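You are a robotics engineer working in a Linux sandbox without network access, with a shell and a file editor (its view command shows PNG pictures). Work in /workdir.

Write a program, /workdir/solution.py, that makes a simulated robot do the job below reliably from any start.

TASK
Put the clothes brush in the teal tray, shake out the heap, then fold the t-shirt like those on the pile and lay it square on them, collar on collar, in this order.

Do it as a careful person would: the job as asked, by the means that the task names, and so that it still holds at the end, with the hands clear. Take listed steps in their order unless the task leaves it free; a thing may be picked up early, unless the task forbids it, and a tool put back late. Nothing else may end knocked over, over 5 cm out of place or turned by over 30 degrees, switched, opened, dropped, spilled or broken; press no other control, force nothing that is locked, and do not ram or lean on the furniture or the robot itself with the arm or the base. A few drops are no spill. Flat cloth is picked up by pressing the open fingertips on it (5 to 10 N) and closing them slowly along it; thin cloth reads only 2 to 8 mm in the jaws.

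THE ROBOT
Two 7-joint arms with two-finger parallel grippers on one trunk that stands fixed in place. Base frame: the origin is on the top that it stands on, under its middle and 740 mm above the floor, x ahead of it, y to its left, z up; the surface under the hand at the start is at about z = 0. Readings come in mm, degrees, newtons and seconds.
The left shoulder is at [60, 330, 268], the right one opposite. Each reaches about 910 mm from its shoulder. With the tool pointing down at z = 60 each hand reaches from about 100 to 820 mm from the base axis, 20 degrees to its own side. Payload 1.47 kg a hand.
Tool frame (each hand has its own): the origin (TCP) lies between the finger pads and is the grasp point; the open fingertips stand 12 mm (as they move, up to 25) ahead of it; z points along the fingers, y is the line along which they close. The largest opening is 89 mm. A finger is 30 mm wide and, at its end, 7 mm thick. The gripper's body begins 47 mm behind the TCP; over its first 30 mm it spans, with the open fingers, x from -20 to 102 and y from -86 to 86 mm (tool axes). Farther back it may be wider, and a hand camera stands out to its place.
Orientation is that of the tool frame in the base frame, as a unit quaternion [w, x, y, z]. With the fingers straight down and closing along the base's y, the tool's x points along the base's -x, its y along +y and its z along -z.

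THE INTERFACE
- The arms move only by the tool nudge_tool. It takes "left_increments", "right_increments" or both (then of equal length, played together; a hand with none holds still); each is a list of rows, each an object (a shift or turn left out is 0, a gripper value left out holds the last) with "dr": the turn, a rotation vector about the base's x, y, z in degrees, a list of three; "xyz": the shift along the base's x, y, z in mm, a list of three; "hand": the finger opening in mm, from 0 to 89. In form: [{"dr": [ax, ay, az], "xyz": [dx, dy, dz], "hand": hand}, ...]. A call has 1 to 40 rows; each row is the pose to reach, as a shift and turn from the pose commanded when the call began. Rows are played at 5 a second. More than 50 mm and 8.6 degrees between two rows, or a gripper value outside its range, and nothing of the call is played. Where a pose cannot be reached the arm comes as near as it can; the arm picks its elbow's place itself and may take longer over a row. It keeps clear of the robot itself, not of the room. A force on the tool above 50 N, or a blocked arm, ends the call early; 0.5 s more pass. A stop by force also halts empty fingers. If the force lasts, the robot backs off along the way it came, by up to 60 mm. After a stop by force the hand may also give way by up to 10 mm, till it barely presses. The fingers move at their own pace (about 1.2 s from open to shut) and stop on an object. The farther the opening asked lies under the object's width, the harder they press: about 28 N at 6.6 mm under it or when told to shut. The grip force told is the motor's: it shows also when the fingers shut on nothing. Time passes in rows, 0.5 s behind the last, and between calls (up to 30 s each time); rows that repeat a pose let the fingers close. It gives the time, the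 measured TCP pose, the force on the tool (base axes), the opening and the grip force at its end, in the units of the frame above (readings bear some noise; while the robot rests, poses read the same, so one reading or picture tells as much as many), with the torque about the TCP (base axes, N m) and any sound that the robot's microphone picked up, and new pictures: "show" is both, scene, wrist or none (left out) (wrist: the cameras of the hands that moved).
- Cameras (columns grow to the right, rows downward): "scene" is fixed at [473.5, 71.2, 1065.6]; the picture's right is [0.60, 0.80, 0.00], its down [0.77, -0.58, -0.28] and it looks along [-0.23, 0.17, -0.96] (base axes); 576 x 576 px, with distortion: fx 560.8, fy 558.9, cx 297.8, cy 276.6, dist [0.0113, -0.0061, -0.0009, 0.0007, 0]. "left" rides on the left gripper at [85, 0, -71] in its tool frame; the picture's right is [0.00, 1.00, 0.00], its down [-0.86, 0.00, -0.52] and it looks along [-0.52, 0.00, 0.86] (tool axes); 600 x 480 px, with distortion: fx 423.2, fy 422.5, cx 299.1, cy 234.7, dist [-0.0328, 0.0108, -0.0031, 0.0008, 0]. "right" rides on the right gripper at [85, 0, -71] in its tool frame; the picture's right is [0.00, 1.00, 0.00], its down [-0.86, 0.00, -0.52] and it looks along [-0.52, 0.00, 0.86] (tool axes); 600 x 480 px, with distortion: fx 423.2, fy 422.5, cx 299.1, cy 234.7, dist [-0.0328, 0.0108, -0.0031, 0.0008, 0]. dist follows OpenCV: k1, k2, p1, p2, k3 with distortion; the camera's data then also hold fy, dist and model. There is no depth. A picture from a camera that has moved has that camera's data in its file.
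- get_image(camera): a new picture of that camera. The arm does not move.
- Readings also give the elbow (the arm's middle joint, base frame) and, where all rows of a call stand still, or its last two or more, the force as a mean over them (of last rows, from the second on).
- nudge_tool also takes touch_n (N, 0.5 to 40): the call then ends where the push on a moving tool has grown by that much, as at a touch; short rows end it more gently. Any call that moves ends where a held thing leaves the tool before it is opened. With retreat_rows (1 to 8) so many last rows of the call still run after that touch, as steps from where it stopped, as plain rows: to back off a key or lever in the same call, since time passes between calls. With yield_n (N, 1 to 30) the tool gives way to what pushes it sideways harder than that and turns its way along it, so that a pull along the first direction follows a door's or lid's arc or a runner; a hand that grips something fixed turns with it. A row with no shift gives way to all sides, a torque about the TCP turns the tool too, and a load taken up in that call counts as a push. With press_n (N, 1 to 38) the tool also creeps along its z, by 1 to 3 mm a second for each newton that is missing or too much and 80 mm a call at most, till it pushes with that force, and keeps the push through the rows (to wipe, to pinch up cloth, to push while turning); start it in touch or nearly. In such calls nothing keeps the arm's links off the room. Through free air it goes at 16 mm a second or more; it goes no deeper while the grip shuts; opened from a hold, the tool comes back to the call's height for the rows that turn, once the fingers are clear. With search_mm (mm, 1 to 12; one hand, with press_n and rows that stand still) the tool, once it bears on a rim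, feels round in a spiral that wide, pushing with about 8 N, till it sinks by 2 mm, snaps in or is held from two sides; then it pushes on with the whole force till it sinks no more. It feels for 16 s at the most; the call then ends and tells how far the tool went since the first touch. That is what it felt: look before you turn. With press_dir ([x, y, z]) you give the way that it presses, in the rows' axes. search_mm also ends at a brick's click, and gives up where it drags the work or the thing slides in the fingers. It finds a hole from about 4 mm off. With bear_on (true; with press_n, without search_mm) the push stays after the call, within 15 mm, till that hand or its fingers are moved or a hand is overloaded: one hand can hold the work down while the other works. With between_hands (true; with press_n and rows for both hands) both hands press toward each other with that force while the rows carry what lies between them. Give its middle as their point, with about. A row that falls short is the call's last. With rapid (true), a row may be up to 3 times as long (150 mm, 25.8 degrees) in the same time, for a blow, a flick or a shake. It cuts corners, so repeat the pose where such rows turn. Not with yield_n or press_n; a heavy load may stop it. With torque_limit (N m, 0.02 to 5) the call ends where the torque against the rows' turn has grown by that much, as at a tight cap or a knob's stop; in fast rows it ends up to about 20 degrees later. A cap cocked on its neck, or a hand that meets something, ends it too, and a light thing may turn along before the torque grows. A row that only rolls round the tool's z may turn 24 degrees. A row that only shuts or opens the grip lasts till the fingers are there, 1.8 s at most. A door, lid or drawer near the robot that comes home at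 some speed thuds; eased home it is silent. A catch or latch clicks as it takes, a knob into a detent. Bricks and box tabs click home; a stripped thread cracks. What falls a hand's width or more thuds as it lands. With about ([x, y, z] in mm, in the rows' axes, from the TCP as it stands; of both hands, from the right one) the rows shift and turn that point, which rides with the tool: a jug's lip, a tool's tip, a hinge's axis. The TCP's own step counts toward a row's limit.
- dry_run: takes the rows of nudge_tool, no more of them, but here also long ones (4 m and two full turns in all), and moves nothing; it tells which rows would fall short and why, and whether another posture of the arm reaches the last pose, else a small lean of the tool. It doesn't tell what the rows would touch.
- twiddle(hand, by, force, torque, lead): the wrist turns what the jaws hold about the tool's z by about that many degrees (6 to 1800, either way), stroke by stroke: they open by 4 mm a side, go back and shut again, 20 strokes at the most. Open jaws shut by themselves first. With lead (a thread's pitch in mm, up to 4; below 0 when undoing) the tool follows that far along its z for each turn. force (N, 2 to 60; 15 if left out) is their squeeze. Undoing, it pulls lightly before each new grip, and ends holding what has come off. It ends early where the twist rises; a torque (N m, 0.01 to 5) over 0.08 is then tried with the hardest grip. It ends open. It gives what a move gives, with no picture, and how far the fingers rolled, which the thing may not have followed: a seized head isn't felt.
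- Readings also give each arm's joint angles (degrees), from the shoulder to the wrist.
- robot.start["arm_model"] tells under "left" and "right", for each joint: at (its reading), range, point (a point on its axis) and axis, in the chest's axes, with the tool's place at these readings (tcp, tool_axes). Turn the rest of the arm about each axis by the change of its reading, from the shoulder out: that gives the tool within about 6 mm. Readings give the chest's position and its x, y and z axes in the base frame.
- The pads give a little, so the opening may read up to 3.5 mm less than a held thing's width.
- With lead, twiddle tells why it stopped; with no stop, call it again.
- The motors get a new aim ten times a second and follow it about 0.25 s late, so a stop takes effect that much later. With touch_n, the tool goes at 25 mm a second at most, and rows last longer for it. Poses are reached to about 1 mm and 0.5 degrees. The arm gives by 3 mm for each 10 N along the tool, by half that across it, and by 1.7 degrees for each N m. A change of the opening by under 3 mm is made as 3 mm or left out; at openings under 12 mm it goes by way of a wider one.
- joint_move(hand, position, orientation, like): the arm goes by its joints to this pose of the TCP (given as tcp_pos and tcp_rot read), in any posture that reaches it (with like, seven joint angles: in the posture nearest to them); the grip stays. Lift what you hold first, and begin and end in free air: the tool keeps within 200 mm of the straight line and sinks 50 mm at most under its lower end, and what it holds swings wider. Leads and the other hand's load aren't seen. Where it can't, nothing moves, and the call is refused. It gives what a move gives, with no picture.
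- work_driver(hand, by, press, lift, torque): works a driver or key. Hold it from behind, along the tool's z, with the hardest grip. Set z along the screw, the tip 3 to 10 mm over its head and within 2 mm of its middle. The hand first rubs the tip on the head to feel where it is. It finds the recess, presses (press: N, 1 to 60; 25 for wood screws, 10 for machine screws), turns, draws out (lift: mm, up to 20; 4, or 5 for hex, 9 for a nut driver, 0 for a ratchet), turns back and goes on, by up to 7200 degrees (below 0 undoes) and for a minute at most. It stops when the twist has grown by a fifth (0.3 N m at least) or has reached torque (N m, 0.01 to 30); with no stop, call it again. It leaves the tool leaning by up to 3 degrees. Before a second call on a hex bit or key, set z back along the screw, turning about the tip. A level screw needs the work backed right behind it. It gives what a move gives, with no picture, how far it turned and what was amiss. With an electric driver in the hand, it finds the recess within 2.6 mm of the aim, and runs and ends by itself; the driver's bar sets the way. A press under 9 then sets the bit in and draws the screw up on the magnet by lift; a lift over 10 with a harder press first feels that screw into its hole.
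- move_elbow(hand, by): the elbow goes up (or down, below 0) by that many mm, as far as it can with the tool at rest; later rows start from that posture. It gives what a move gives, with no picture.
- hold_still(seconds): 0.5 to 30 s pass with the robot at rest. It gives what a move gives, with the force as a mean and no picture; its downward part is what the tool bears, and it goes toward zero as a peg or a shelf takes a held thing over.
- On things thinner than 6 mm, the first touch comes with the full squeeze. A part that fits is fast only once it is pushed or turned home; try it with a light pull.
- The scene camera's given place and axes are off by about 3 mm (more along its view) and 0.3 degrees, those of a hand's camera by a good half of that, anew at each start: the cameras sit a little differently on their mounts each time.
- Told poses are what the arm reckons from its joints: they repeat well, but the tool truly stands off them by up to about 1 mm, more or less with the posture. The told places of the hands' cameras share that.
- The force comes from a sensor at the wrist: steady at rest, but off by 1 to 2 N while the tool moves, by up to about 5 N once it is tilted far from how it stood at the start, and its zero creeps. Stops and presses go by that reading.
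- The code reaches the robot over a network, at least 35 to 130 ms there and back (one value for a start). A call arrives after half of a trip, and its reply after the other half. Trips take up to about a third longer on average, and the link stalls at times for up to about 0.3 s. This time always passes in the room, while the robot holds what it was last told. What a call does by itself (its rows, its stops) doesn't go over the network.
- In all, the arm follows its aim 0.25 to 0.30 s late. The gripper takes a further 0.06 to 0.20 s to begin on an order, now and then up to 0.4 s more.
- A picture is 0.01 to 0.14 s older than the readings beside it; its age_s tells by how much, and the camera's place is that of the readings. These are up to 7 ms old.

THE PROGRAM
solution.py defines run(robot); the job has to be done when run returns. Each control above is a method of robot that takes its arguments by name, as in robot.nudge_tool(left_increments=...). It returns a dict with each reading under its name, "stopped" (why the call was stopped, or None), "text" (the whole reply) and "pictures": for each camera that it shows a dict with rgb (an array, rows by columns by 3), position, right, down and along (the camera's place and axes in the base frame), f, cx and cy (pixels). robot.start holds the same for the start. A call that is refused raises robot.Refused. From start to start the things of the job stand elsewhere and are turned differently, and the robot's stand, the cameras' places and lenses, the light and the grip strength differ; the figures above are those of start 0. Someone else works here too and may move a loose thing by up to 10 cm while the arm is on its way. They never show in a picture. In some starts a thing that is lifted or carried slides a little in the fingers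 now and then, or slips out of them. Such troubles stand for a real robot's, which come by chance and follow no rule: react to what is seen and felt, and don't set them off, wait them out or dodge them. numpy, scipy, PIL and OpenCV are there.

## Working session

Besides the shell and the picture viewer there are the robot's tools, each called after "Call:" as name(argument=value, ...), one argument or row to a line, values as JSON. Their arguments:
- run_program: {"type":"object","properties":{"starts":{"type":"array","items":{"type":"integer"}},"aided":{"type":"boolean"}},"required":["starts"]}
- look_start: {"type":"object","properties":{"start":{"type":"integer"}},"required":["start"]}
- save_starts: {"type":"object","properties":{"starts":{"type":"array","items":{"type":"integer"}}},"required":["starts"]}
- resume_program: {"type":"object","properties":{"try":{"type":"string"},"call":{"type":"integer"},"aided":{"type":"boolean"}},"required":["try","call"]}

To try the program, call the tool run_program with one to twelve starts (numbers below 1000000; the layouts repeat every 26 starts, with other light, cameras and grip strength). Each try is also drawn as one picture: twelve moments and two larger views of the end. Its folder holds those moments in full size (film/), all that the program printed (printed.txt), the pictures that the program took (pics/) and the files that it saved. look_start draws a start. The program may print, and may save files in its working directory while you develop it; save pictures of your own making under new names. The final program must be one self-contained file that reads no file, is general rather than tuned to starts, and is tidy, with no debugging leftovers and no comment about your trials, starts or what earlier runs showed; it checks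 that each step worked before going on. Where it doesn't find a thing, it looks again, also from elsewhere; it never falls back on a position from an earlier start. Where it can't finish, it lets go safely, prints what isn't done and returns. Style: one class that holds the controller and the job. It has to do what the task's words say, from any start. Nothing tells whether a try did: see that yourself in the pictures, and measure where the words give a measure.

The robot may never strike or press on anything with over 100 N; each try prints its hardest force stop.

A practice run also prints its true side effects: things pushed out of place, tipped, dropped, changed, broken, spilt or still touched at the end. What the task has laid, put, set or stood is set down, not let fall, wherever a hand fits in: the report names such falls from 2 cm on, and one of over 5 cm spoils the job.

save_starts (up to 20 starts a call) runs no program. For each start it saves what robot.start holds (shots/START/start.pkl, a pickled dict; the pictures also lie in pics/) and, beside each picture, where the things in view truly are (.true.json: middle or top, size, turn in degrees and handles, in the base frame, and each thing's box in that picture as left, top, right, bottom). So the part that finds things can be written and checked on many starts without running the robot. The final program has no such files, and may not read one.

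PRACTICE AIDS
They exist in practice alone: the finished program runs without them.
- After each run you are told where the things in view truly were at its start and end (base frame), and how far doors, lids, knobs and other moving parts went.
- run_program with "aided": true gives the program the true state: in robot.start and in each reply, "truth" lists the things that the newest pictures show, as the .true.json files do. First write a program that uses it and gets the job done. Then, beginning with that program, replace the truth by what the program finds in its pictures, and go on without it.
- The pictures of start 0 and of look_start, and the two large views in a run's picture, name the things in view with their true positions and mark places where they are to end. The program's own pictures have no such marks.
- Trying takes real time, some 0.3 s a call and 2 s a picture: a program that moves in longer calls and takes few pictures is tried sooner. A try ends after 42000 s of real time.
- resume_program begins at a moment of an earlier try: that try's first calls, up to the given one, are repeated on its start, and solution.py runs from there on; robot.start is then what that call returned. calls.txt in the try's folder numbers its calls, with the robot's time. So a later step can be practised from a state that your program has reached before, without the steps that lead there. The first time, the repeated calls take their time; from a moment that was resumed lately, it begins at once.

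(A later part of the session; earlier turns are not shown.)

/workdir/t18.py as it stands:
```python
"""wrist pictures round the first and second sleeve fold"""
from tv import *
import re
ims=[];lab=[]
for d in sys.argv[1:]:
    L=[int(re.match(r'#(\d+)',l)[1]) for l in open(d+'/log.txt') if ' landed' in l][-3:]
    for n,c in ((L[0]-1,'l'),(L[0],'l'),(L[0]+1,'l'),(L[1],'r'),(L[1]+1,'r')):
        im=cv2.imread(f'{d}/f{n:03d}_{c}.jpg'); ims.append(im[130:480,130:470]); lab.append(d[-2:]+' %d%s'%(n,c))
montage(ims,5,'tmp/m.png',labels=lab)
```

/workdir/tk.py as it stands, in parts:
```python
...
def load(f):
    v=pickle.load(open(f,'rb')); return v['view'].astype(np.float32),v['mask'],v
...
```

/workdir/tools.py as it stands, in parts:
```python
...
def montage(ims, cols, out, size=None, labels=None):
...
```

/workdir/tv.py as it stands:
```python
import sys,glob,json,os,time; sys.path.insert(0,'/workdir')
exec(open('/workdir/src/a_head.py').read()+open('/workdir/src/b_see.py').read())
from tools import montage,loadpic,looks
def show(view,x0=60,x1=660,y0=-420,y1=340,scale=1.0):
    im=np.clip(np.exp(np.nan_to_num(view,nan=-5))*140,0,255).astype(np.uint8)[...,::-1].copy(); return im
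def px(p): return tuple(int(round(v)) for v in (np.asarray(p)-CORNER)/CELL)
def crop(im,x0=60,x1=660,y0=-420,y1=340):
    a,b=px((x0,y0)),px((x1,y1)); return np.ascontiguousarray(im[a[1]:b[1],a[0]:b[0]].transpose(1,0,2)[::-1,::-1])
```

View /workdir/tmp/m.png

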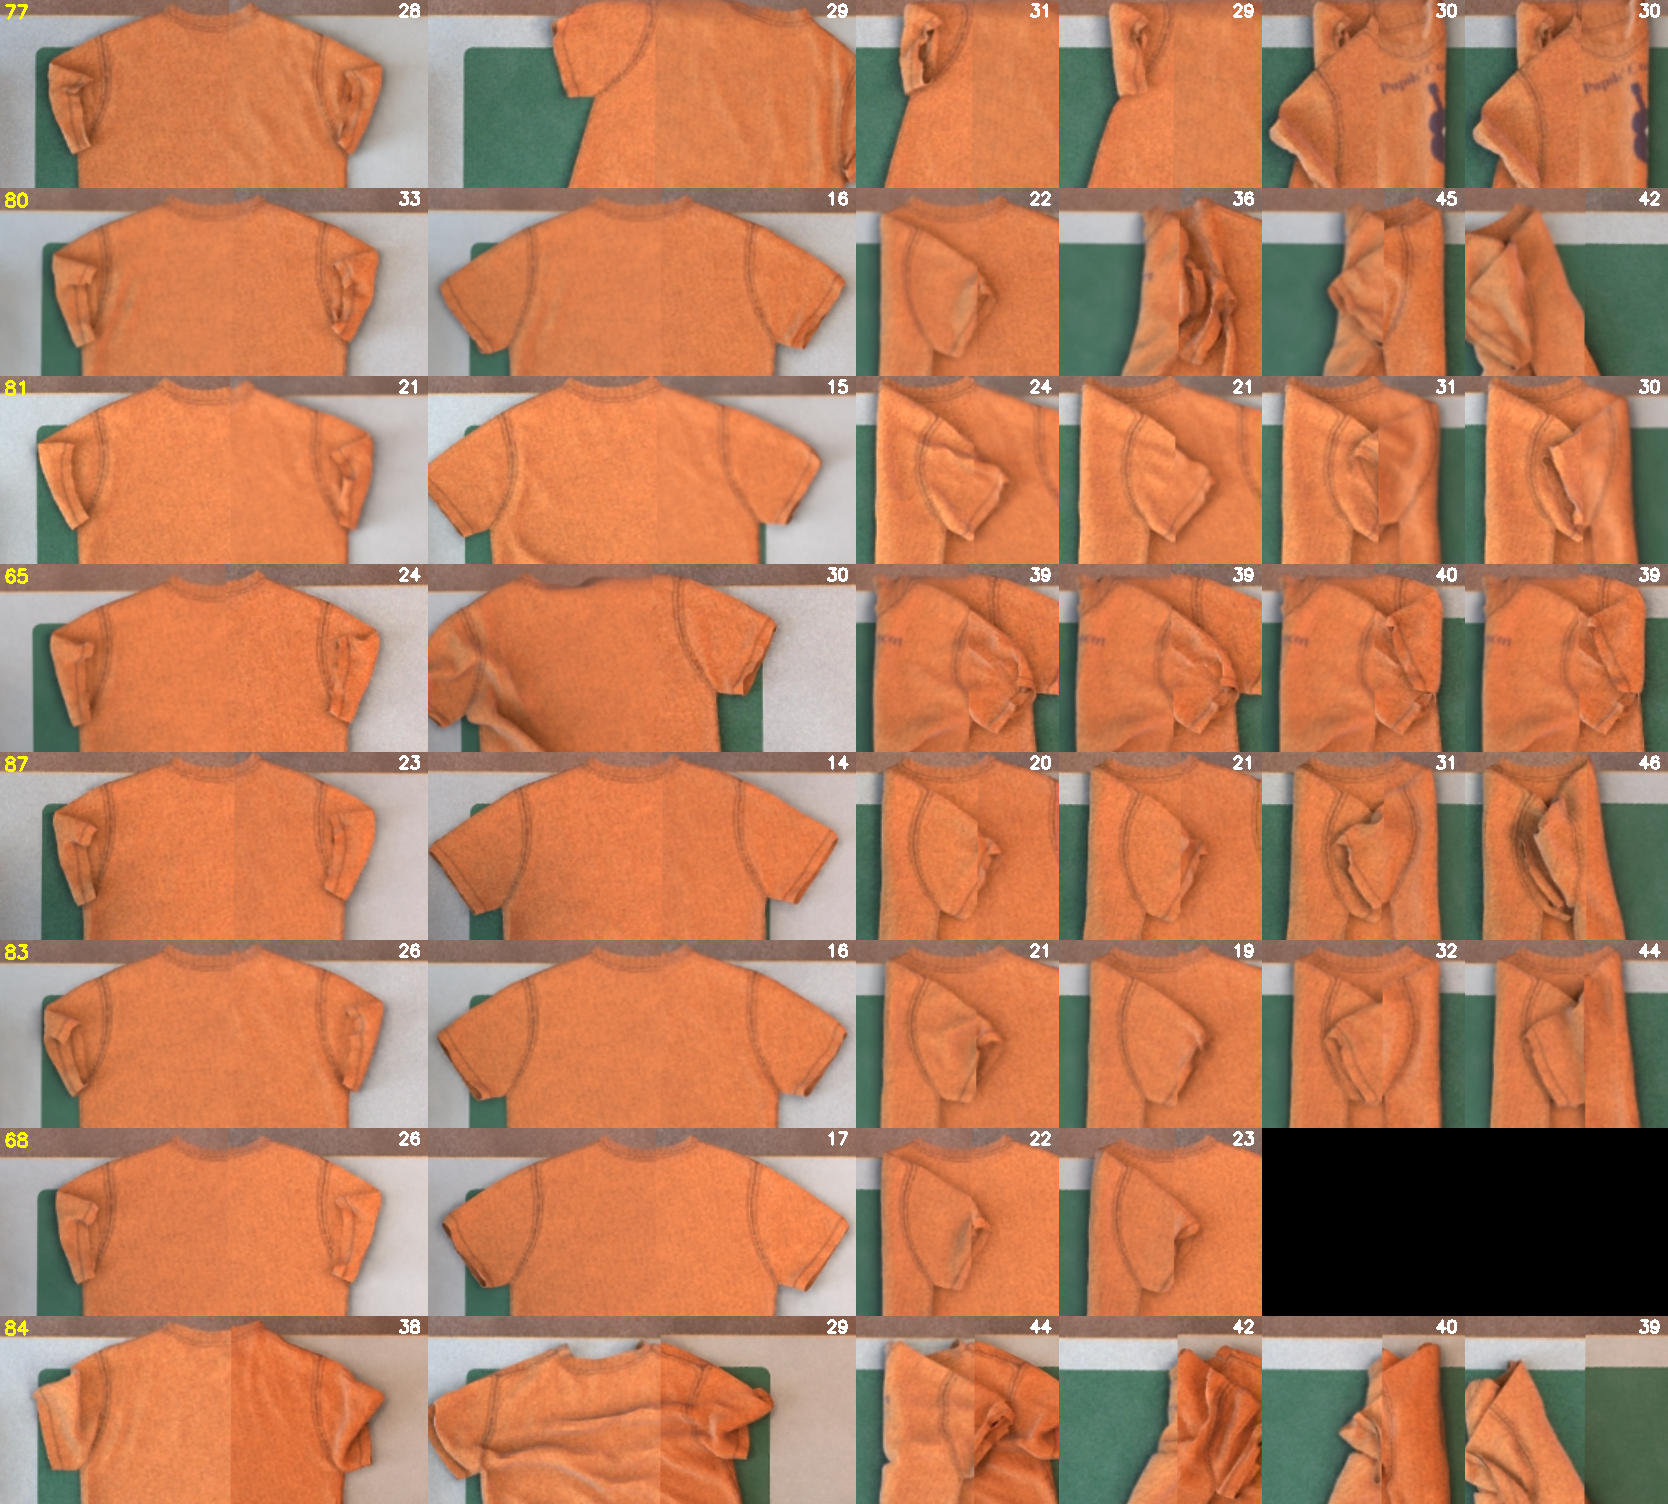

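```bash
cd /workdir && for d in runs/016_start{65,68,77,80,81,83,85,87,84} runs/015_start{50,59,61,66,70,76} runs/013_start{40,41,42,44,45,58,60,63}; do echo -n "$(basename $d | sed s/start//): "; grep -E "open\?" $d/log.txt | cut -d'|' -f1 | cut -d' ' -f4- | tr '\n' ';'; echo; done; cat sv.py
```

```text
016_65: 0 (3 3 92) 2.3 0.1 ;1 (4 5 12) 0.9 0.1 ;0 (4 3 13) 0.3 2.3 ;0 (13 4 5) 0.0 0.0 ;
016_68: 1 (226 193 129) 1.7 0.4 ;0 (31 27 9) 0.4 2.8 ;1 (6 5 12) 1.1 0.1 ;0 (4 4 16) 0.0 0.0 ;0 (6 2 12) 0.0 1.1 ;
016_77: 0 (5 6 103) 0.0 0.0 ;1 (6 4 6) 1.2 0.3 ;0 (4 4 8) 0.0 0.4 ;
016_80: 0 (251 228 14) 1.1 0.4 ;0 (6 5 7) 0.0 0.0 ;1 (7 3 5) 0.6 0.5 ;0 (5 3 8) 0.0 0.1 ;
016_81: 0 (5 4 129) 0.9 0.1 ;1 (7 5 5) 1.0 2.1 ;0 (4 4 12) 0.0 0.2 ;
016_83: 1 (216 190 3) 1.9 0.5 ;0 (5 8 5) 0.0 0.1 ;0 (8 7 5) 0.0 2.6 ;1 (8 7 9) 0.5 0.0 ;0 (8 7 12) 0.0 0.0 ;
016_85: 0 (233 204 5) 1.8 0.0 ;0 (7 5 10) 0.0 0.1 ;1 (8 5 8) 0.7 3.1 ;0 (6 6 12) 0.0 0.2 ;
016_87: 0 (157 135 3) 1.9 2.7 ;1 (18 15 5) 0.6 0.1 ;0 (3 4 13) 0.0 0.1 ;
016_84: 1 (86 90 132) 4.7 2.4 ;0 (8 6 9) 0.0 0.6 ;
015_50: 0 (61 100 151) 1.2 3.9 ;1 (115 88 16) 1.8 2.2 ;0 (10 6 11) 0.1 0.1 ;0 (9 6 3) 0.0 1.9 ;
015_59: 0 (223 196 3) 0.0 0.8 ;1 (6 5 12) 0.5 0.0 ;0 (8 6 17) 0.0 0.1 ;0 (6 6 15) 0.0 0.0 ;0 (6 3 6) 0.0 0.7 ;
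015_61: 0 (268 237 3) 1.3 0.0 ;1 (8 7 8) 0.4 0.1 ;0 (4 3 11) 0.0 0.0 ;
015_66: 0 (189 166 3) 0.3 0.1 ;1 (20 16 9) 0.6 0.2 ;0 (6 6 5) 0.3 0.4 ;
015_70: 0 (17 172 284) 1.2 2.5 ;0 (20 52 44) 1.5 4.1 ;1 (7 7 18) 1.3 0.2 ;0 (6 3 12) 0.0 0.3 ;
015_76: 0 (229 201 3) 0.6 1.0 ;1 (8 7 10) 0.7 0.1 ;0 (6 5 13) 0.0 0.1 ;
013_40: 1 (189 186 86) 1.5 1.5 ;0 (55 24 6) 0.7 2.4 ;0 (5 13 5) 0.4 0.6 ;
013_41: 0 (154 196 161) 2.1 1.6 ;1 (27 12 9) 0.7 0.0 ;1 (7 3 8) 0.5 0.0 ;0 (6 6 14) 0.0 0.0 ;
013_42: 0 (32 121 193) 1.7 5.9 ;1 (40 23 8) 2.1 5.0 ;0 (14 11 4) 0.8 0.3 ;1 (5 7 10) 0.4 0.0 ;0 (5 3 7) 0.0 0.1 ;
013_44: 0 (253 230 5) 1.7 2.2 ;1 (79 44 3) 1.6 0.0 ;0 (5 5 12) 0.0 0.0 ;
013_45: 1 (217 192 6) 0.6 0.0 ;0 (12 18 10) 0.0 0.5 ;0 (4 6 7) 0.0 0.1 ;
013_58: 0 (342 296 37) 0.8 0.0 ;1 (62 92 186) 2.5 1.4 ;1 (211 188 4) 2.3 0.8 ;0 (14 17 9) 0.0 0.0 ;0 (4 7 3) 0.0 0.1 ;
013_60: 0 (7 6 116) 1.6 0.0 ;1 (4 3 6) 0.8 0.0 ;0 (6 4 5) 0.0 0.0 ;
013_63: 0 (261 234 5) 2.1 0.1 ;0 (33 14 19) 0.9 0.0 ;1 (8 5 5) 0.5 0.7 ;0 (4 3 13) 0.0 0.3 ;
"""python3 sv.py OUT cols scale filter dirs... : montage of the saved views"""
from tv import *
import pickle,re
out,cols,scale,flt=sys.argv[1],int(sys.argv[2]),float(sys.argv[3]),sys.argv[4]; ims=[];lab=[]
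for d in sys.argv[5:]:
    for f in sorted(glob.glob(d+'/v*.pkl')):
        v=pickle.load(open(f,'rb'))
        if not re.search(flt,v['what']): continue
        im=show(v['view'].astype(np.float32))
        for p in v['pts']: cv2.circle(im,px(p),5,(255,255,0),1)
        fr=[r for r in v['rest'] if isinstance(r,tuple)]
        if fr:
            if v['what']=='final': P=[from_frame(fr[0],a*122,b*107) for a,b in ((1,1),(1,-1),(-1,-1),(-1,1))]
            else: P=[from_frame(fr[0],a,b*107) for a,b in ((465,1),(465,-1),(0,-1),(0,1))]
            for a,b in zip(P,P[1:]+P[:1]):
                for k in np.linspace(0,1,25): 
                    q=px(a+(b-a)*k)
                    if 0<=q[0]<im.shape[1]: im[q[1],q[0]]=(255,255,255)
        im=crop(im,y0=60,y1=818) if v['what']=='final' else crop(im,y0=-400,y1=330)
        ims.append(cv2.resize(im,None,fx=scale,fy=scale,interpolation=cv2.INTER_AREA if scale<1 else cv2.INTER_CUBIC)); lab.append('%s %s %s'%(d.split('start')[-1],f[-6:-4],v['what'][:6]))
montage(ims,cols,out,labels=lab); print(len(ims))
```

```bash
cd /workdir && cat > t21.py <<'E'
"""one row of spread-out states per run"""
from tv import *
import pickle,re
rows=[];lab=[]; k=float(sys.argv[1]); N=int(sys.argv[2])
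for d in sys.argv[3:]:
    row=[]
    for f in sorted(glob.glob(d+'/v*.pkl'))[1:]:
        v=pickle.load(open(f,'rb'))
        if v['what']!='state': continue
        im=show(v['view'].astype(np.float32))
        for p in v['pts']: cv2.circle(im,px(p),6,(255,255,0),2)
        im=cv2.resize(crop(im,y0=-400,y1=330),None,fx=k,fy=k,interpolation=cv2.INTER_AREA)
        cv2.putText(im,'%s %d'%(v['rest'][0][:5],v['rest'][1]),(60,16),0,0.5,(255,255,255),1); row.append(im)
    if row: rows.append(np.hstack(row[:N])); lab.append(d[-2:])
montage(rows,1,'tmp/m.png',labels=lab)
E
python3 t21.py 0.62 6 runs/016_start{47,56,78,80,83,68,85} runs/015_start76
```

```text
(no output)
```

View /workdir/tmp/m.png

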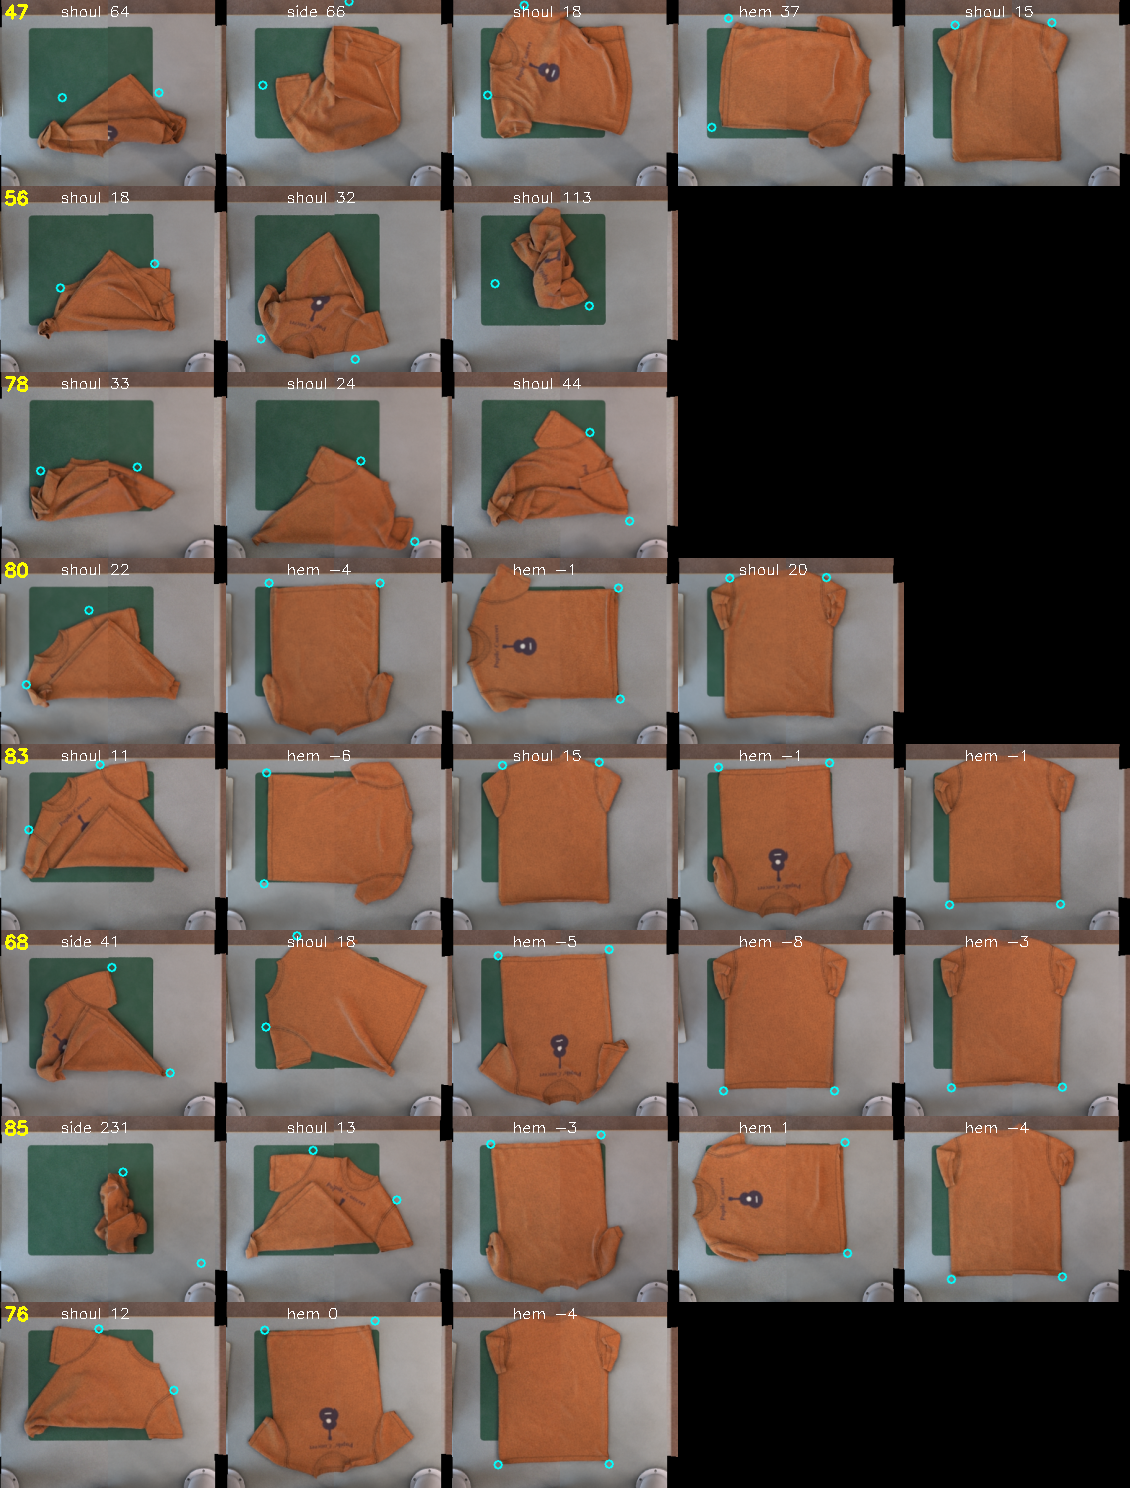

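```bash
cd /workdir && tail -8 runs/016_start47/log.txt | cut -c1-220; grep -A22 -E '^# 9[345] ' runs/016_start47/text.txt | grep -E "^#|stopped|tcp|force:|joint a|elbow" | cut -c1-200; for n in 47 56 78; do echo == $n; sed -n 2,22p runs/016_start$n/log.txt | grep -vE "pressed|open" | cut -c1-130; done
```

```text
#83 179/7620 pressed | l [571,141,3] o39.6 Fz4.7 r [268,180,2] o40.7 Fz3.8
#84 181/7696 pinched | l [569,121,3] o2.8 Fz6.0 r [266,161,3] o3.2 Fz4.6
#85 185/7847 stretch 304 -0.2 | l [400,132,490] o2.8 Fz0.1 r [400,-173,490] o3.2 Fz-0.6
#86 186/7878 stretch 334 2.6 | l [400,147,490] o2.8 Fz0.0 r [399,-187,490] o3.2 Fz-0.6
#92 204/8453 state v08 shoulders 15.0 ([137,-3] [1,0.02]) | l [370,261,489] o88.8 Fz0.0 r [370,-300,489] o88.3 Fz0.0
#92 204/8453 open? 0 (6 5 9) 0.0 0.1 | l [370,261,489] o88.8 Fz0.0 r [370,-300,489] o88.3 Fz0.0
#94 211/8505 set | l [497,110,6] o39.6 Fz0.2 r [502,-99,7] o40.5 Fz0.1
#95 213/8617 trouble a move ended early: stopped in row 9 (left hand): the force on the tool passed its limit at 64 N (the readings are from after the stop); the commanded pose is now the measured one | l [464,205,13] o3
# 93 nudge_tool 
left_tcp_pos: [458.8, 155.6, 245.9]
left_tcp_rot: [-0.003, 0.954, -0.3, -0.001]
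left_force: [0.3, -0.1, 0.6]
left_gripper_force: 0.1
left_joint angles: [94.1, -17.7, -64.1, 121.1, -17.5, 68.0, 3.0]
left_elbow: [112.1, 393.9, 554.0]
right_tcp_pos: [461.8, -158.9, 246.2]
right_tcp_rot: [0.001, 0.713, -0.702, -0.001]
right_force: [-0.3, 0.1, 0.0]
right_gripper_force: 0.1
right_joint angles: [-32.1, -11.1, 51.8, 121.1, 9.7, 66.4, 104.3]
right_elbow: [61.1, -281.9, 562.0]
# 94 nudge_tool 
left_tcp_pos: [497.2, 109.8, 30.4]
left_tcp_rot: [-0.004, 0.717, -0.697, 0.0]
left_force: [0.0, 0.1, 0.7]
left_gripper_force: 0.2
left_joint angles: [153.4, -37.9, -124.5, 121.2, -46.2, 45.1, -29.9]
left_elbow: [261.0, 382.9, 481.1]
right_tcp_pos: [502.0, -99.4, 31.1]
right_tcp_rot: [-0.001, 0.715, -0.699, -0.001]
right_force: [-0.1, 0.0, -0.2]
right_gripper_force: 0.2
right_joint angles: [-14.2, 31.7, 42.8, 120.4, -33.4, 40.3, 139.4]
right_elbow: [250.0, -341.0, 496.8]
# 95 nudge_tool 
left_tcp_pos: [463.2, 206.9, 36.9]
left_tcp_rot: [-0.025, -0.687, 0.725, -0.041]
left_force: [-0.6, -26.6, 0.7]
left_gripper_force: 0.0
left_joint angles: [125.1, -29.9, -113.5, 138.7, -42.4, 33.9, -48.3]
left_elbow: [193.9, 437.0, 511.8]
right_tcp_pos: [477.2, -197.9, 35.5]
right_tcp_rot: [-0.037, 0.732, -0.68, -0.025]
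right_force: [0.1, 26.2, 0.9]
right_gripper_force: 0.0
right_joint angles: [-35.8, 21.3, 49.5, 136.8, -23.6, 29.2, 118.0]
right_elbow: [194.9, -378.1, 529.0]
== 47
#16 31/101 state v01 side 177.0 ([399,-82] [0.91,0.41]) | l [370,260,491] o88.8 Fz0.0 r [370,-300,490] o88.8 Fz0.0
#19 38/273 pinched | l [371,419,491] o88.8 Fz-0.1 r [540,-25,6] o4.3 Fz8.6
#23 48/979 tail v02 | l [371,211,395] o88.8 Fz-0.1 r [390,-320,191] o3.6 Fz-0.2
#26 55/1439 pinched | l [379,10,3] o4.3 Fz5.9 r [390,-320,191] o3.6 Fz-0.1
#31 66/2355 tail v03 | l [391,279,190] o4.1 Fz-0.6 r [370,-250,395] o88.3 Fz-0.1
#34 74/3105 pinched | l [391,279,190] o4.1 Fz-0.5 r [404,-38,8] o9.9 Fz12.7
#36 78/3567 stretch 330 0.2 | l [400,145,490] o4.1 Fz-0.5 r [401,-184,490] o9.7 Fz-0.4
#37 79/3654 stretch 360 0.4 | l [400,160,490] o4.1 Fz-0.1 r [400,-200,490] o9.7 Fz-0.3
#38 80/3744 stretch 390 0.7 | l [401,175,490] o4.1 Fz-0.3 r [400,-215,490] o9.7 Fz-0.5
#39 80/3836 stretch 408 1.2 | l [401,184,490] o4.1 Fz0.1 r [400,-224,490] o9.7 Fz-0.3
#40 81/3918 stretch 426 2.8 | l [401,192,489] o4.1 Fz0.0 r [400,-232,489] o9.7 Fz-0.4
#46 99/5179 state v04 shoulders 64.0 ([-92,-52] [1,0.05]) | l [370,260,490] o88.8 Fz0.0 r [370,-300,490] o88.8 Fz0.0
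#50 107/5389 pinched | l [271,71,3] o3.6 Fz4.8 r [326,-156,2] o2.8 Fz5.7
#51 110/5582 stretch 236 -0.1 | l [283,60,490] o3.6 Fz-0.5 r [518,60,491] o2.4 Fz-0.2
#52 111/5619 stretch 266 2.7 | l [268,60,490] o3.6 Fz-0.3 r [532,61,491] o2.4 Fz-0.2
#56 121/6041 state v05 side 66.0 ([556,-218] [-0.86,0.51]) | l [370,260,491] o88.8 Fz0.0 r [371,-300,490] o88.8 Fz0.0
== 56
#16 32/104 state v01 side 174.0 ([393,-82] [0.91,0.41]) | l [370,260,489] o88.9 Fz0.0 r [370,-300,489] o88.9 Fz0.0
#19 40/346 pinched | l [370,420,489] o88.9 Fz0.5 r [535,-25,5] o4.9 Fz6.4
#23 49/987 tail v02 | l [371,211,395] o88.9 Fz0.1 r [390,-320,190] o4.2 Fz-0.2
#26 55/1498 pinched | l [398,-27,2] o5.3 Fz5.4 r [390,-320,190] o4.2 Fz-0.1
#31 68/2571 tail v03 | l [390,279,191] o4.2 Fz0.6 r [370,-251,395] o88.9 Fz0.0
#34 74/3178 pinched | l [390,279,191] o4.2 Fz0.7 r [447,-7,6] o7.6 Fz7.3
#36 80/3663 stretch 302 0.2 | l [400,131,491] o4.2 Fz0.6 r [400,-171,491] o6.8 Fz-0.7
#37 80/3744 stretch 332 0.6 | l [399,147,490] o4.2 Fz-0.2 r [400,-186,491] o6.8 Fz-0.6
#38 81/3821 stretch 350 0.6 | l [400,155,490] o4.2 Fz0.5 r [400,-195,491] o6.8 Fz-0.4
#39 82/3897 stretch 368 0.6 | l [400,165,490] o4.2 Fz0.5 r [400,-205,492] o6.8 Fz-0.5
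#40 83/3974 stretch 386 1.0 | l [400,174,490] o4.2 Fz0.2 r [401,-213,491] o6.8 Fz-0.5
#41 84/4053 stretch 404 2.0 | l [399,182,491] o4.2 Fz0.7 r [400,-222,491] o6.8 Fz-0.5
#47 101/5069 state v04 shoulders 18.0 ([-62,-128] [0.97,0.25]) | l [370,260,490] o88.5 Fz0.0 r [370,-300,490] o88.9 Fz0.0
#51 110/5320 pinched | l [308,110,4] o2.7 Fz4.3 r [372,-172,3] o2.3 Fz5.4
#52 113/5592 stretch 291 0.4 | l [400,126,491] o2.7 Fz-0.5 r [401,-166,491] o2.3 Fz-0.4
#53 114/5637 stretch 321 1.9 | l [400,140,491] o2.7 Fz-0.4 r [400,-180,491] o2.3 Fz-0.4
== 78
#16 31/111 state v01 side 173.0 ([393,-82] [0.91,0.41]) | l [370,259,490] o88.7 Fz0.0 r [371,-300,490] o88.7 Fz0.0
#19 38/283 pinched | l [370,420,489] o88.7 Fz-0.3 r [534,-26,5] o5.6 Fz6.9
#23 47/887 tail v02 | l [371,211,395] o88.7 Fz-0.1 r [390,-319,191] o4.4 Fz-0.4
#26 54/1482 pinched | l [380,-20,5] o5.3 Fz8.6 r [390,-319,191] o4.4 Fz-0.4
#31 67/2663 tail v03 | l [390,280,191] o4.8 Fz-0.4 r [369,-251,396] o88.7 Fz0.0
#34 74/3144 pinched | l [390,280,191] o4.8 Fz-0.5 r [352,7,3] o5.3 Fz5.5
#36 79/3581 stretch 287 0.0 | l [400,124,489] o4.8 Fz-0.6 r [400,-163,490] o4.4 Fz-0.5
#37 79/3671 stretch 317 0.5 | l [400,139,490] o4.8 Fz-0.7 r [400,-178,490] o4.4 Fz-0.5
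#38 80/3753 stretch 335 0.4 | l [400,149,490] o4.8 Fz-0.8 r [400,-187,490] o4.4 Fz-0.2
#39 81/3832 stretch 365 0.6 | l [400,163,490] o4.8 Fz-0.6 r [400,-202,490] o4.4 Fz-0.1
#40 82/3901 stretch 383 0.6 | l [400,172,491] o4.8 Fz-0.5 r [400,-211,490] o4.4 Fz-0.2
#41 83/3972 stretch 401 1.3 | l [400,181,490] o4.8 Fz-0.4 r [400,-220,490] o4.4 Fz-0.3
#42 84/4043 stretch 419 2.0 | l [401,190,490] o4.8 Fz-0.9 r [400,-229,491] o4.4 Fz-0.3
#48 100/4895 state v04 shoulders 33.0 ([-98,22] [1,0.04]) | l [370,260,490] o88.7 Fz0.0 r [370,-300,490] o88.7 Fz0.0
#52 108/5207 pinched | l [310,163,6] o3.6 Fz7.9 r [314,-103,2] o4.8 Fz5.5
#53 111/5439 stretch 268 0.2 | l [400,114,490] o3.2 Fz0.0 r [401,-155,490] o4.8 Fz-0.5
```

```bash
cd /workdir && python3 sv.py tmp/m.png 6 0.7 tail runs/016_start{47,56,78,77,85} runs/013_start{41,47,56} runs/012_start{21,22,27,30}
```

```text
33
```

View /workdir/tmp/m.png

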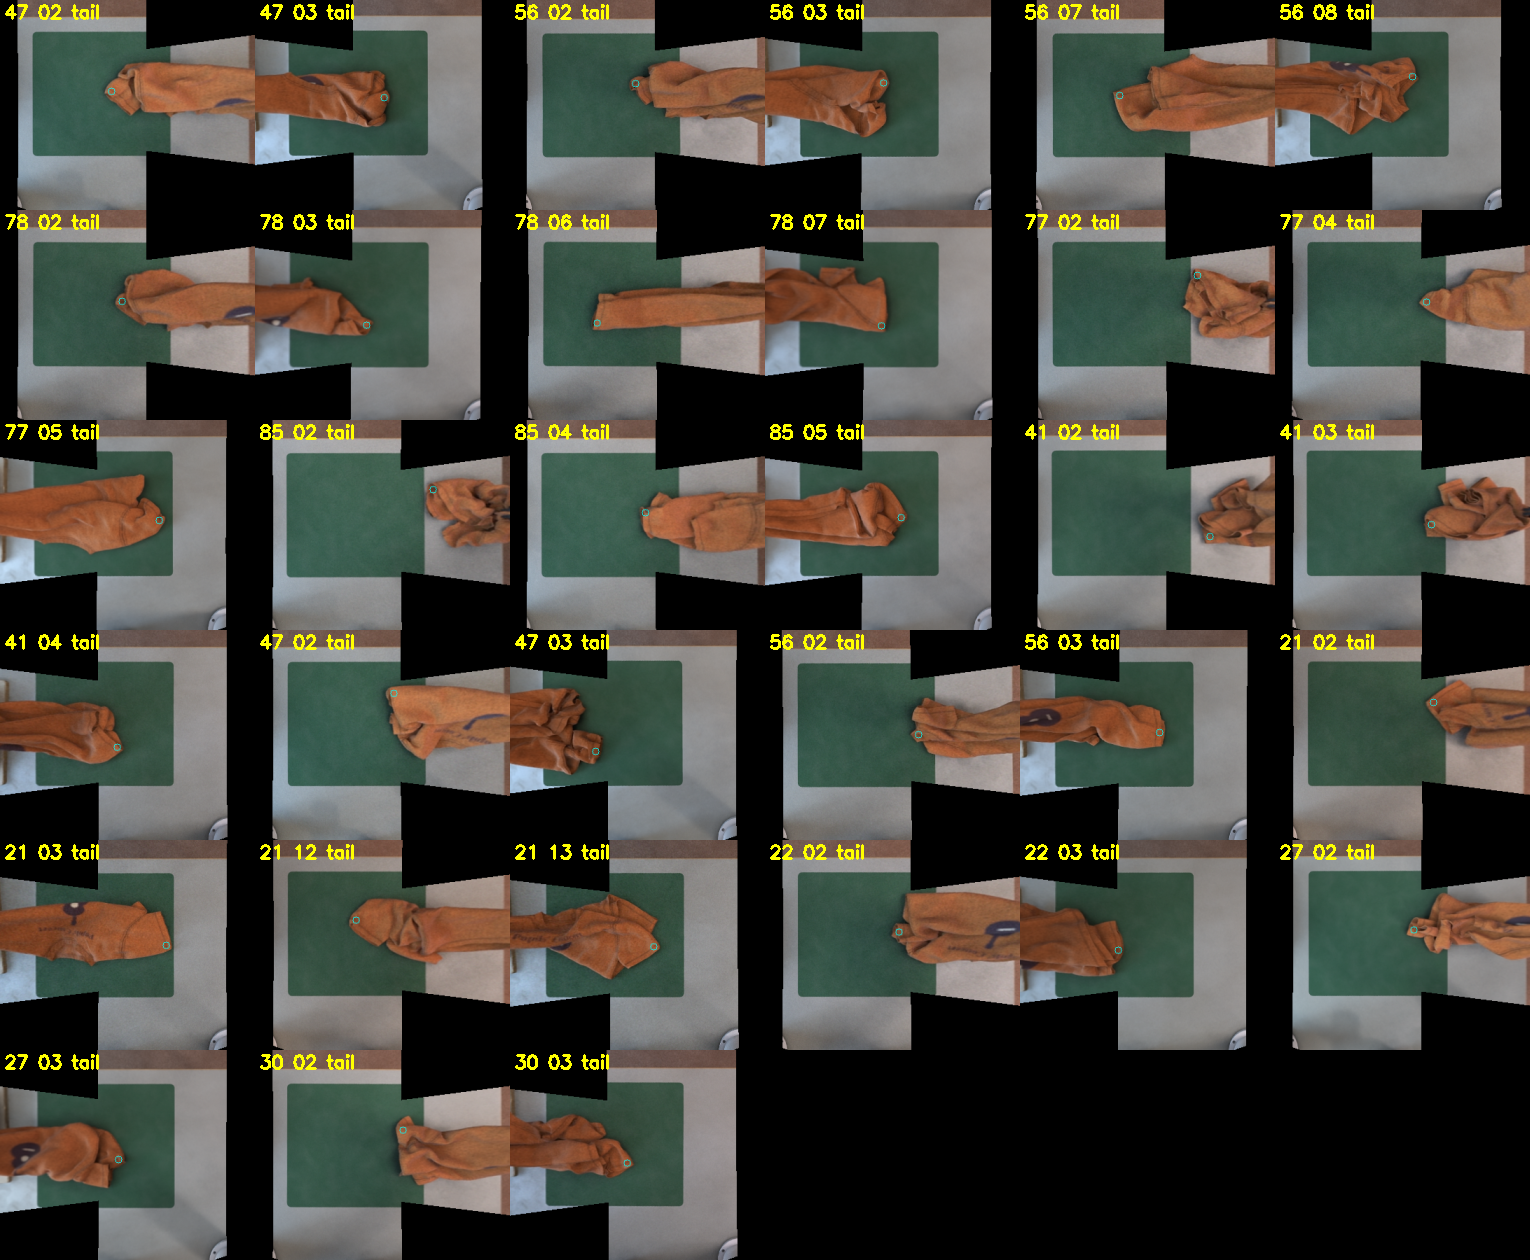

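```bash
cd /workdir && python3 - <<'E'
import glob,ast
for d in sorted(glob.glob('runs/016_*')):
    L=open(d+'/truth.txt').read().splitlines(); out=[]
    for l in L:
        n,what,rest=l.split(' ',2)
        if what in('unrolled','side','post','packet','final'):
            T=[t for t in ast.literal_eval(rest) if 'top_z' in t and 'corners' in t]
            if T: out.append('%s:%d%s'%(what[:2],T[0]['top_z'],[int(c[2]) for c in T[0]['own_corners']]))
    if len(out)>2: print(d[-2:],' '.join(out).replace(', ',','))
E
grep -E " set | stroked" runs/016_start{80,83,68,81,84}/log.txt | cut -c15-140 | head -40; python3 t18.py runs/016_start{81,87}
```

```text
65 un:30[9,2,1,3] si:39[9,19,13,3] po:39[9,19,13,3] si:40[11,19,12,28] po:39[11,19,11,26] pa:51[17,6,10,19]
68 un:17[9,3,8,7] si:22[9,18,19,7] po:23[9,14,13,7]
77 un:29[5,10,16,19] si:31[5,13,20,19] po:29[5,13,14,19] si:30[8,13,14,1] po:30[8,13,14,1]
80 un:16[10,7,4,2] si:22[9,11,15,3] po:36[9,11,22,1] si:45[13,11,23,18] po:42[11,12,13,8]
81 un:15[15,8,3,10] si:24[15,13,16,10] po:21[15,13,12,9] si:31[16,12,12,20] po:30[16,12,15,12] pa:34[-15,-24,15,11]
83 un:16[9,9,4,9] si:21[9,16,16,9] po:19[9,16,14,9] si:32[11,16,19,18] po:44[12,16,21,15]
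84 un:29[13,8,11,3] si:44[13,10,17,3] po:42[13,10,14,3] si:40[10,10,22,19] po:39[11,9,21,20] pa:47[4,8,22,25]
87 un:14[12,2,2,6] si:20[12,11,16,6] po:21[12,11,13,6] si:31[16,11,14,19] po:46[14,12,20,12] pa:39[1,-15,18,11]
80/log.txt:#83 190/7729 set | l [511,110,6] o16.3 Fz0.1 r [513,-99,6] o15.7 Fz0.1
80/log.txt:#84 193/7816 stroked | l [482,270,6] o16.3 Fz-0.2 r [487,-259,6] o15.7 Fz0.2
80/log.txt:#92 211/8271 set | l [508,81,12] o16.3 Fz0.5 r [369,-300,490] o89.0 Fz0.0
80/log.txt:#93 214/8353 stroked | l [486,-59,11] o16.3 Fz0.1 r [369,-300,490] o89.0 Fz-0.1
80/log.txt:#101 234/8782 set | l [370,260,489] o88.3 Fz0.1 r [510,-69,17] o15.7 Fz0.0
80/log.txt:#102 236/8877 stroked | l [370,260,489] o88.3 Fz0.1 r [486,70,16] o15.7 Fz0.3
83/log.txt:#94 216/8405 set | l [512,109,7] o16.3 Fz0.2 r [512,-100,8] o16.1 Fz0.3
83/log.txt:#95 218/8491 stroked | l [485,269,7] o16.3 Fz0.2 r [487,-261,7] o16.1 Fz-0.1
83/log.txt:#103 238/8895 set | l [509,79,14] o16.1 Fz0.1 r [370,-301,490] o88.8 Fz-0.1
83/log.txt:#104 240/8973 stroked | l [486,-61,14] o16.1 Fz0.0 r [370,-301,490] o88.8 Fz-0.1
83/log.txt:#112 259/9328 set | l [371,260,490] o88.3 Fz0.2 r [509,-71,20] o15.6 Fz0.1
83/log.txt:#113 261/9413 stroked | l [371,260,490] o88.3 Fz0.2 r [486,69,19] o15.6 Fz-0.2
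68/log.txt:#97 224/8998 set | l [521,104,8] o15.6 Fz-0.2 r [522,-105,7] o16.0 Fz0.2
68/log.txt:#98 226/9063 stroked | l [494,263,8] o15.6 Fz0.4 r [495,-266,8] o16.0 Fz0.2
68/log.txt:#106 247/9448 set | l [517,74,15] o16.0 Fz0.3 r [370,-300,490] o88.4 Fz0.0
68/log.txt:#107 250/9529 stroked | l [496,-66,14] o16.0 Fz0.0 r [370,-300,490] o88.4 Fz0.0
81/log.txt:#74 167/7232 set | l [509,106,7] o40.0 Fz0.4 r [509,-105,7] o39.5 Fz0.0
81/log.txt:#75 169/7313 stroked | l [483,267,7] o40.0 Fz0.1 r [481,-265,7] o39.5 Fz0.1
81/log.txt:#86 193/7782 set | l [506,76,14] o39.5 Fz0.1 r [370,-300,490] o88.4 Fz0.0
81/log.txt:#87 195/7875 stroked | l [483,-64,14] o39.5 Fz0.1 r [370,-300,490] o88.4 Fz0.0
81/log.txt:#97 217/8367 set | l [371,260,490] o88.9 Fz-0.2 r [507,-74,19] o40.3 Fz0.4
81/log.txt:#98 220/8443 stroked | l [371,260,490] o88.9 Fz-0.1 r [484,66,19] o40.3 Fz0.3
84/log.txt:#62 138/6317 set | l [509,109,8] o16.0 Fz0.3 r [510,-102,8] o16.5 Fz0.1
84/log.txt:#63 140/6460 stroked | l [482,268,8] o16.0 Fz0.0 r [483,-262,8] o16.5 Fz-0.1
84/log.txt:#71 160/7122 set | l [505,78,15] o16.0 Fz0.8 r [370,-300,490] o88.8 Fz0.2
84/log.txt:#72 162/7203 stroked | l [484,-62,14] o16.0 Fz0.3 r [370,-300,490] o88.8 Fz0.1
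84/log.txt:#80 180/7607 set | l [370,260,490] o88.8 Fz0.4 r [505,-71,20] o16.0 Fz0.6
84/log.txt:#81 182/7715 stroked | l [370,260,490] o88.8 Fz0.1 r [482,68,20] o16.0 Fz0.4
```

```bash
cd /workdir && cat > t22.py <<'E'
"""raw pictures of the strip after the second side fold"""
from tv import *
import re
ims=[];lab=[]
for d in sys.argv[1:]:
    L=[int(re.match(r'#(\d+)',l)[1]) for l in open(d+'/log.txt') if ' side ' in l and ' state' not in l]
    for n in L[:2]:
        for c in 'lr':
            im=cv2.imread(f'{d}/f{n:03d}_{c}.jpg'); x=(360,500) if c=='l' else (100,240)
            im=im[0:200,x[0]-30:x[1]+30]
            ims.append(cv2.resize(np.clip(im*1.2,0,255).astype(np.uint8),None,fx=2,fy=2,interpolation=cv2.INTER_CUBIC)); lab.append(d[-2:]+' %d%s'%(n,c))
montage(ims,4,'tmp/m.png',labels=lab)
E
python3 t22.py runs/016_start{81,83,87} runs/013_start44
```

```text
(no output)
```

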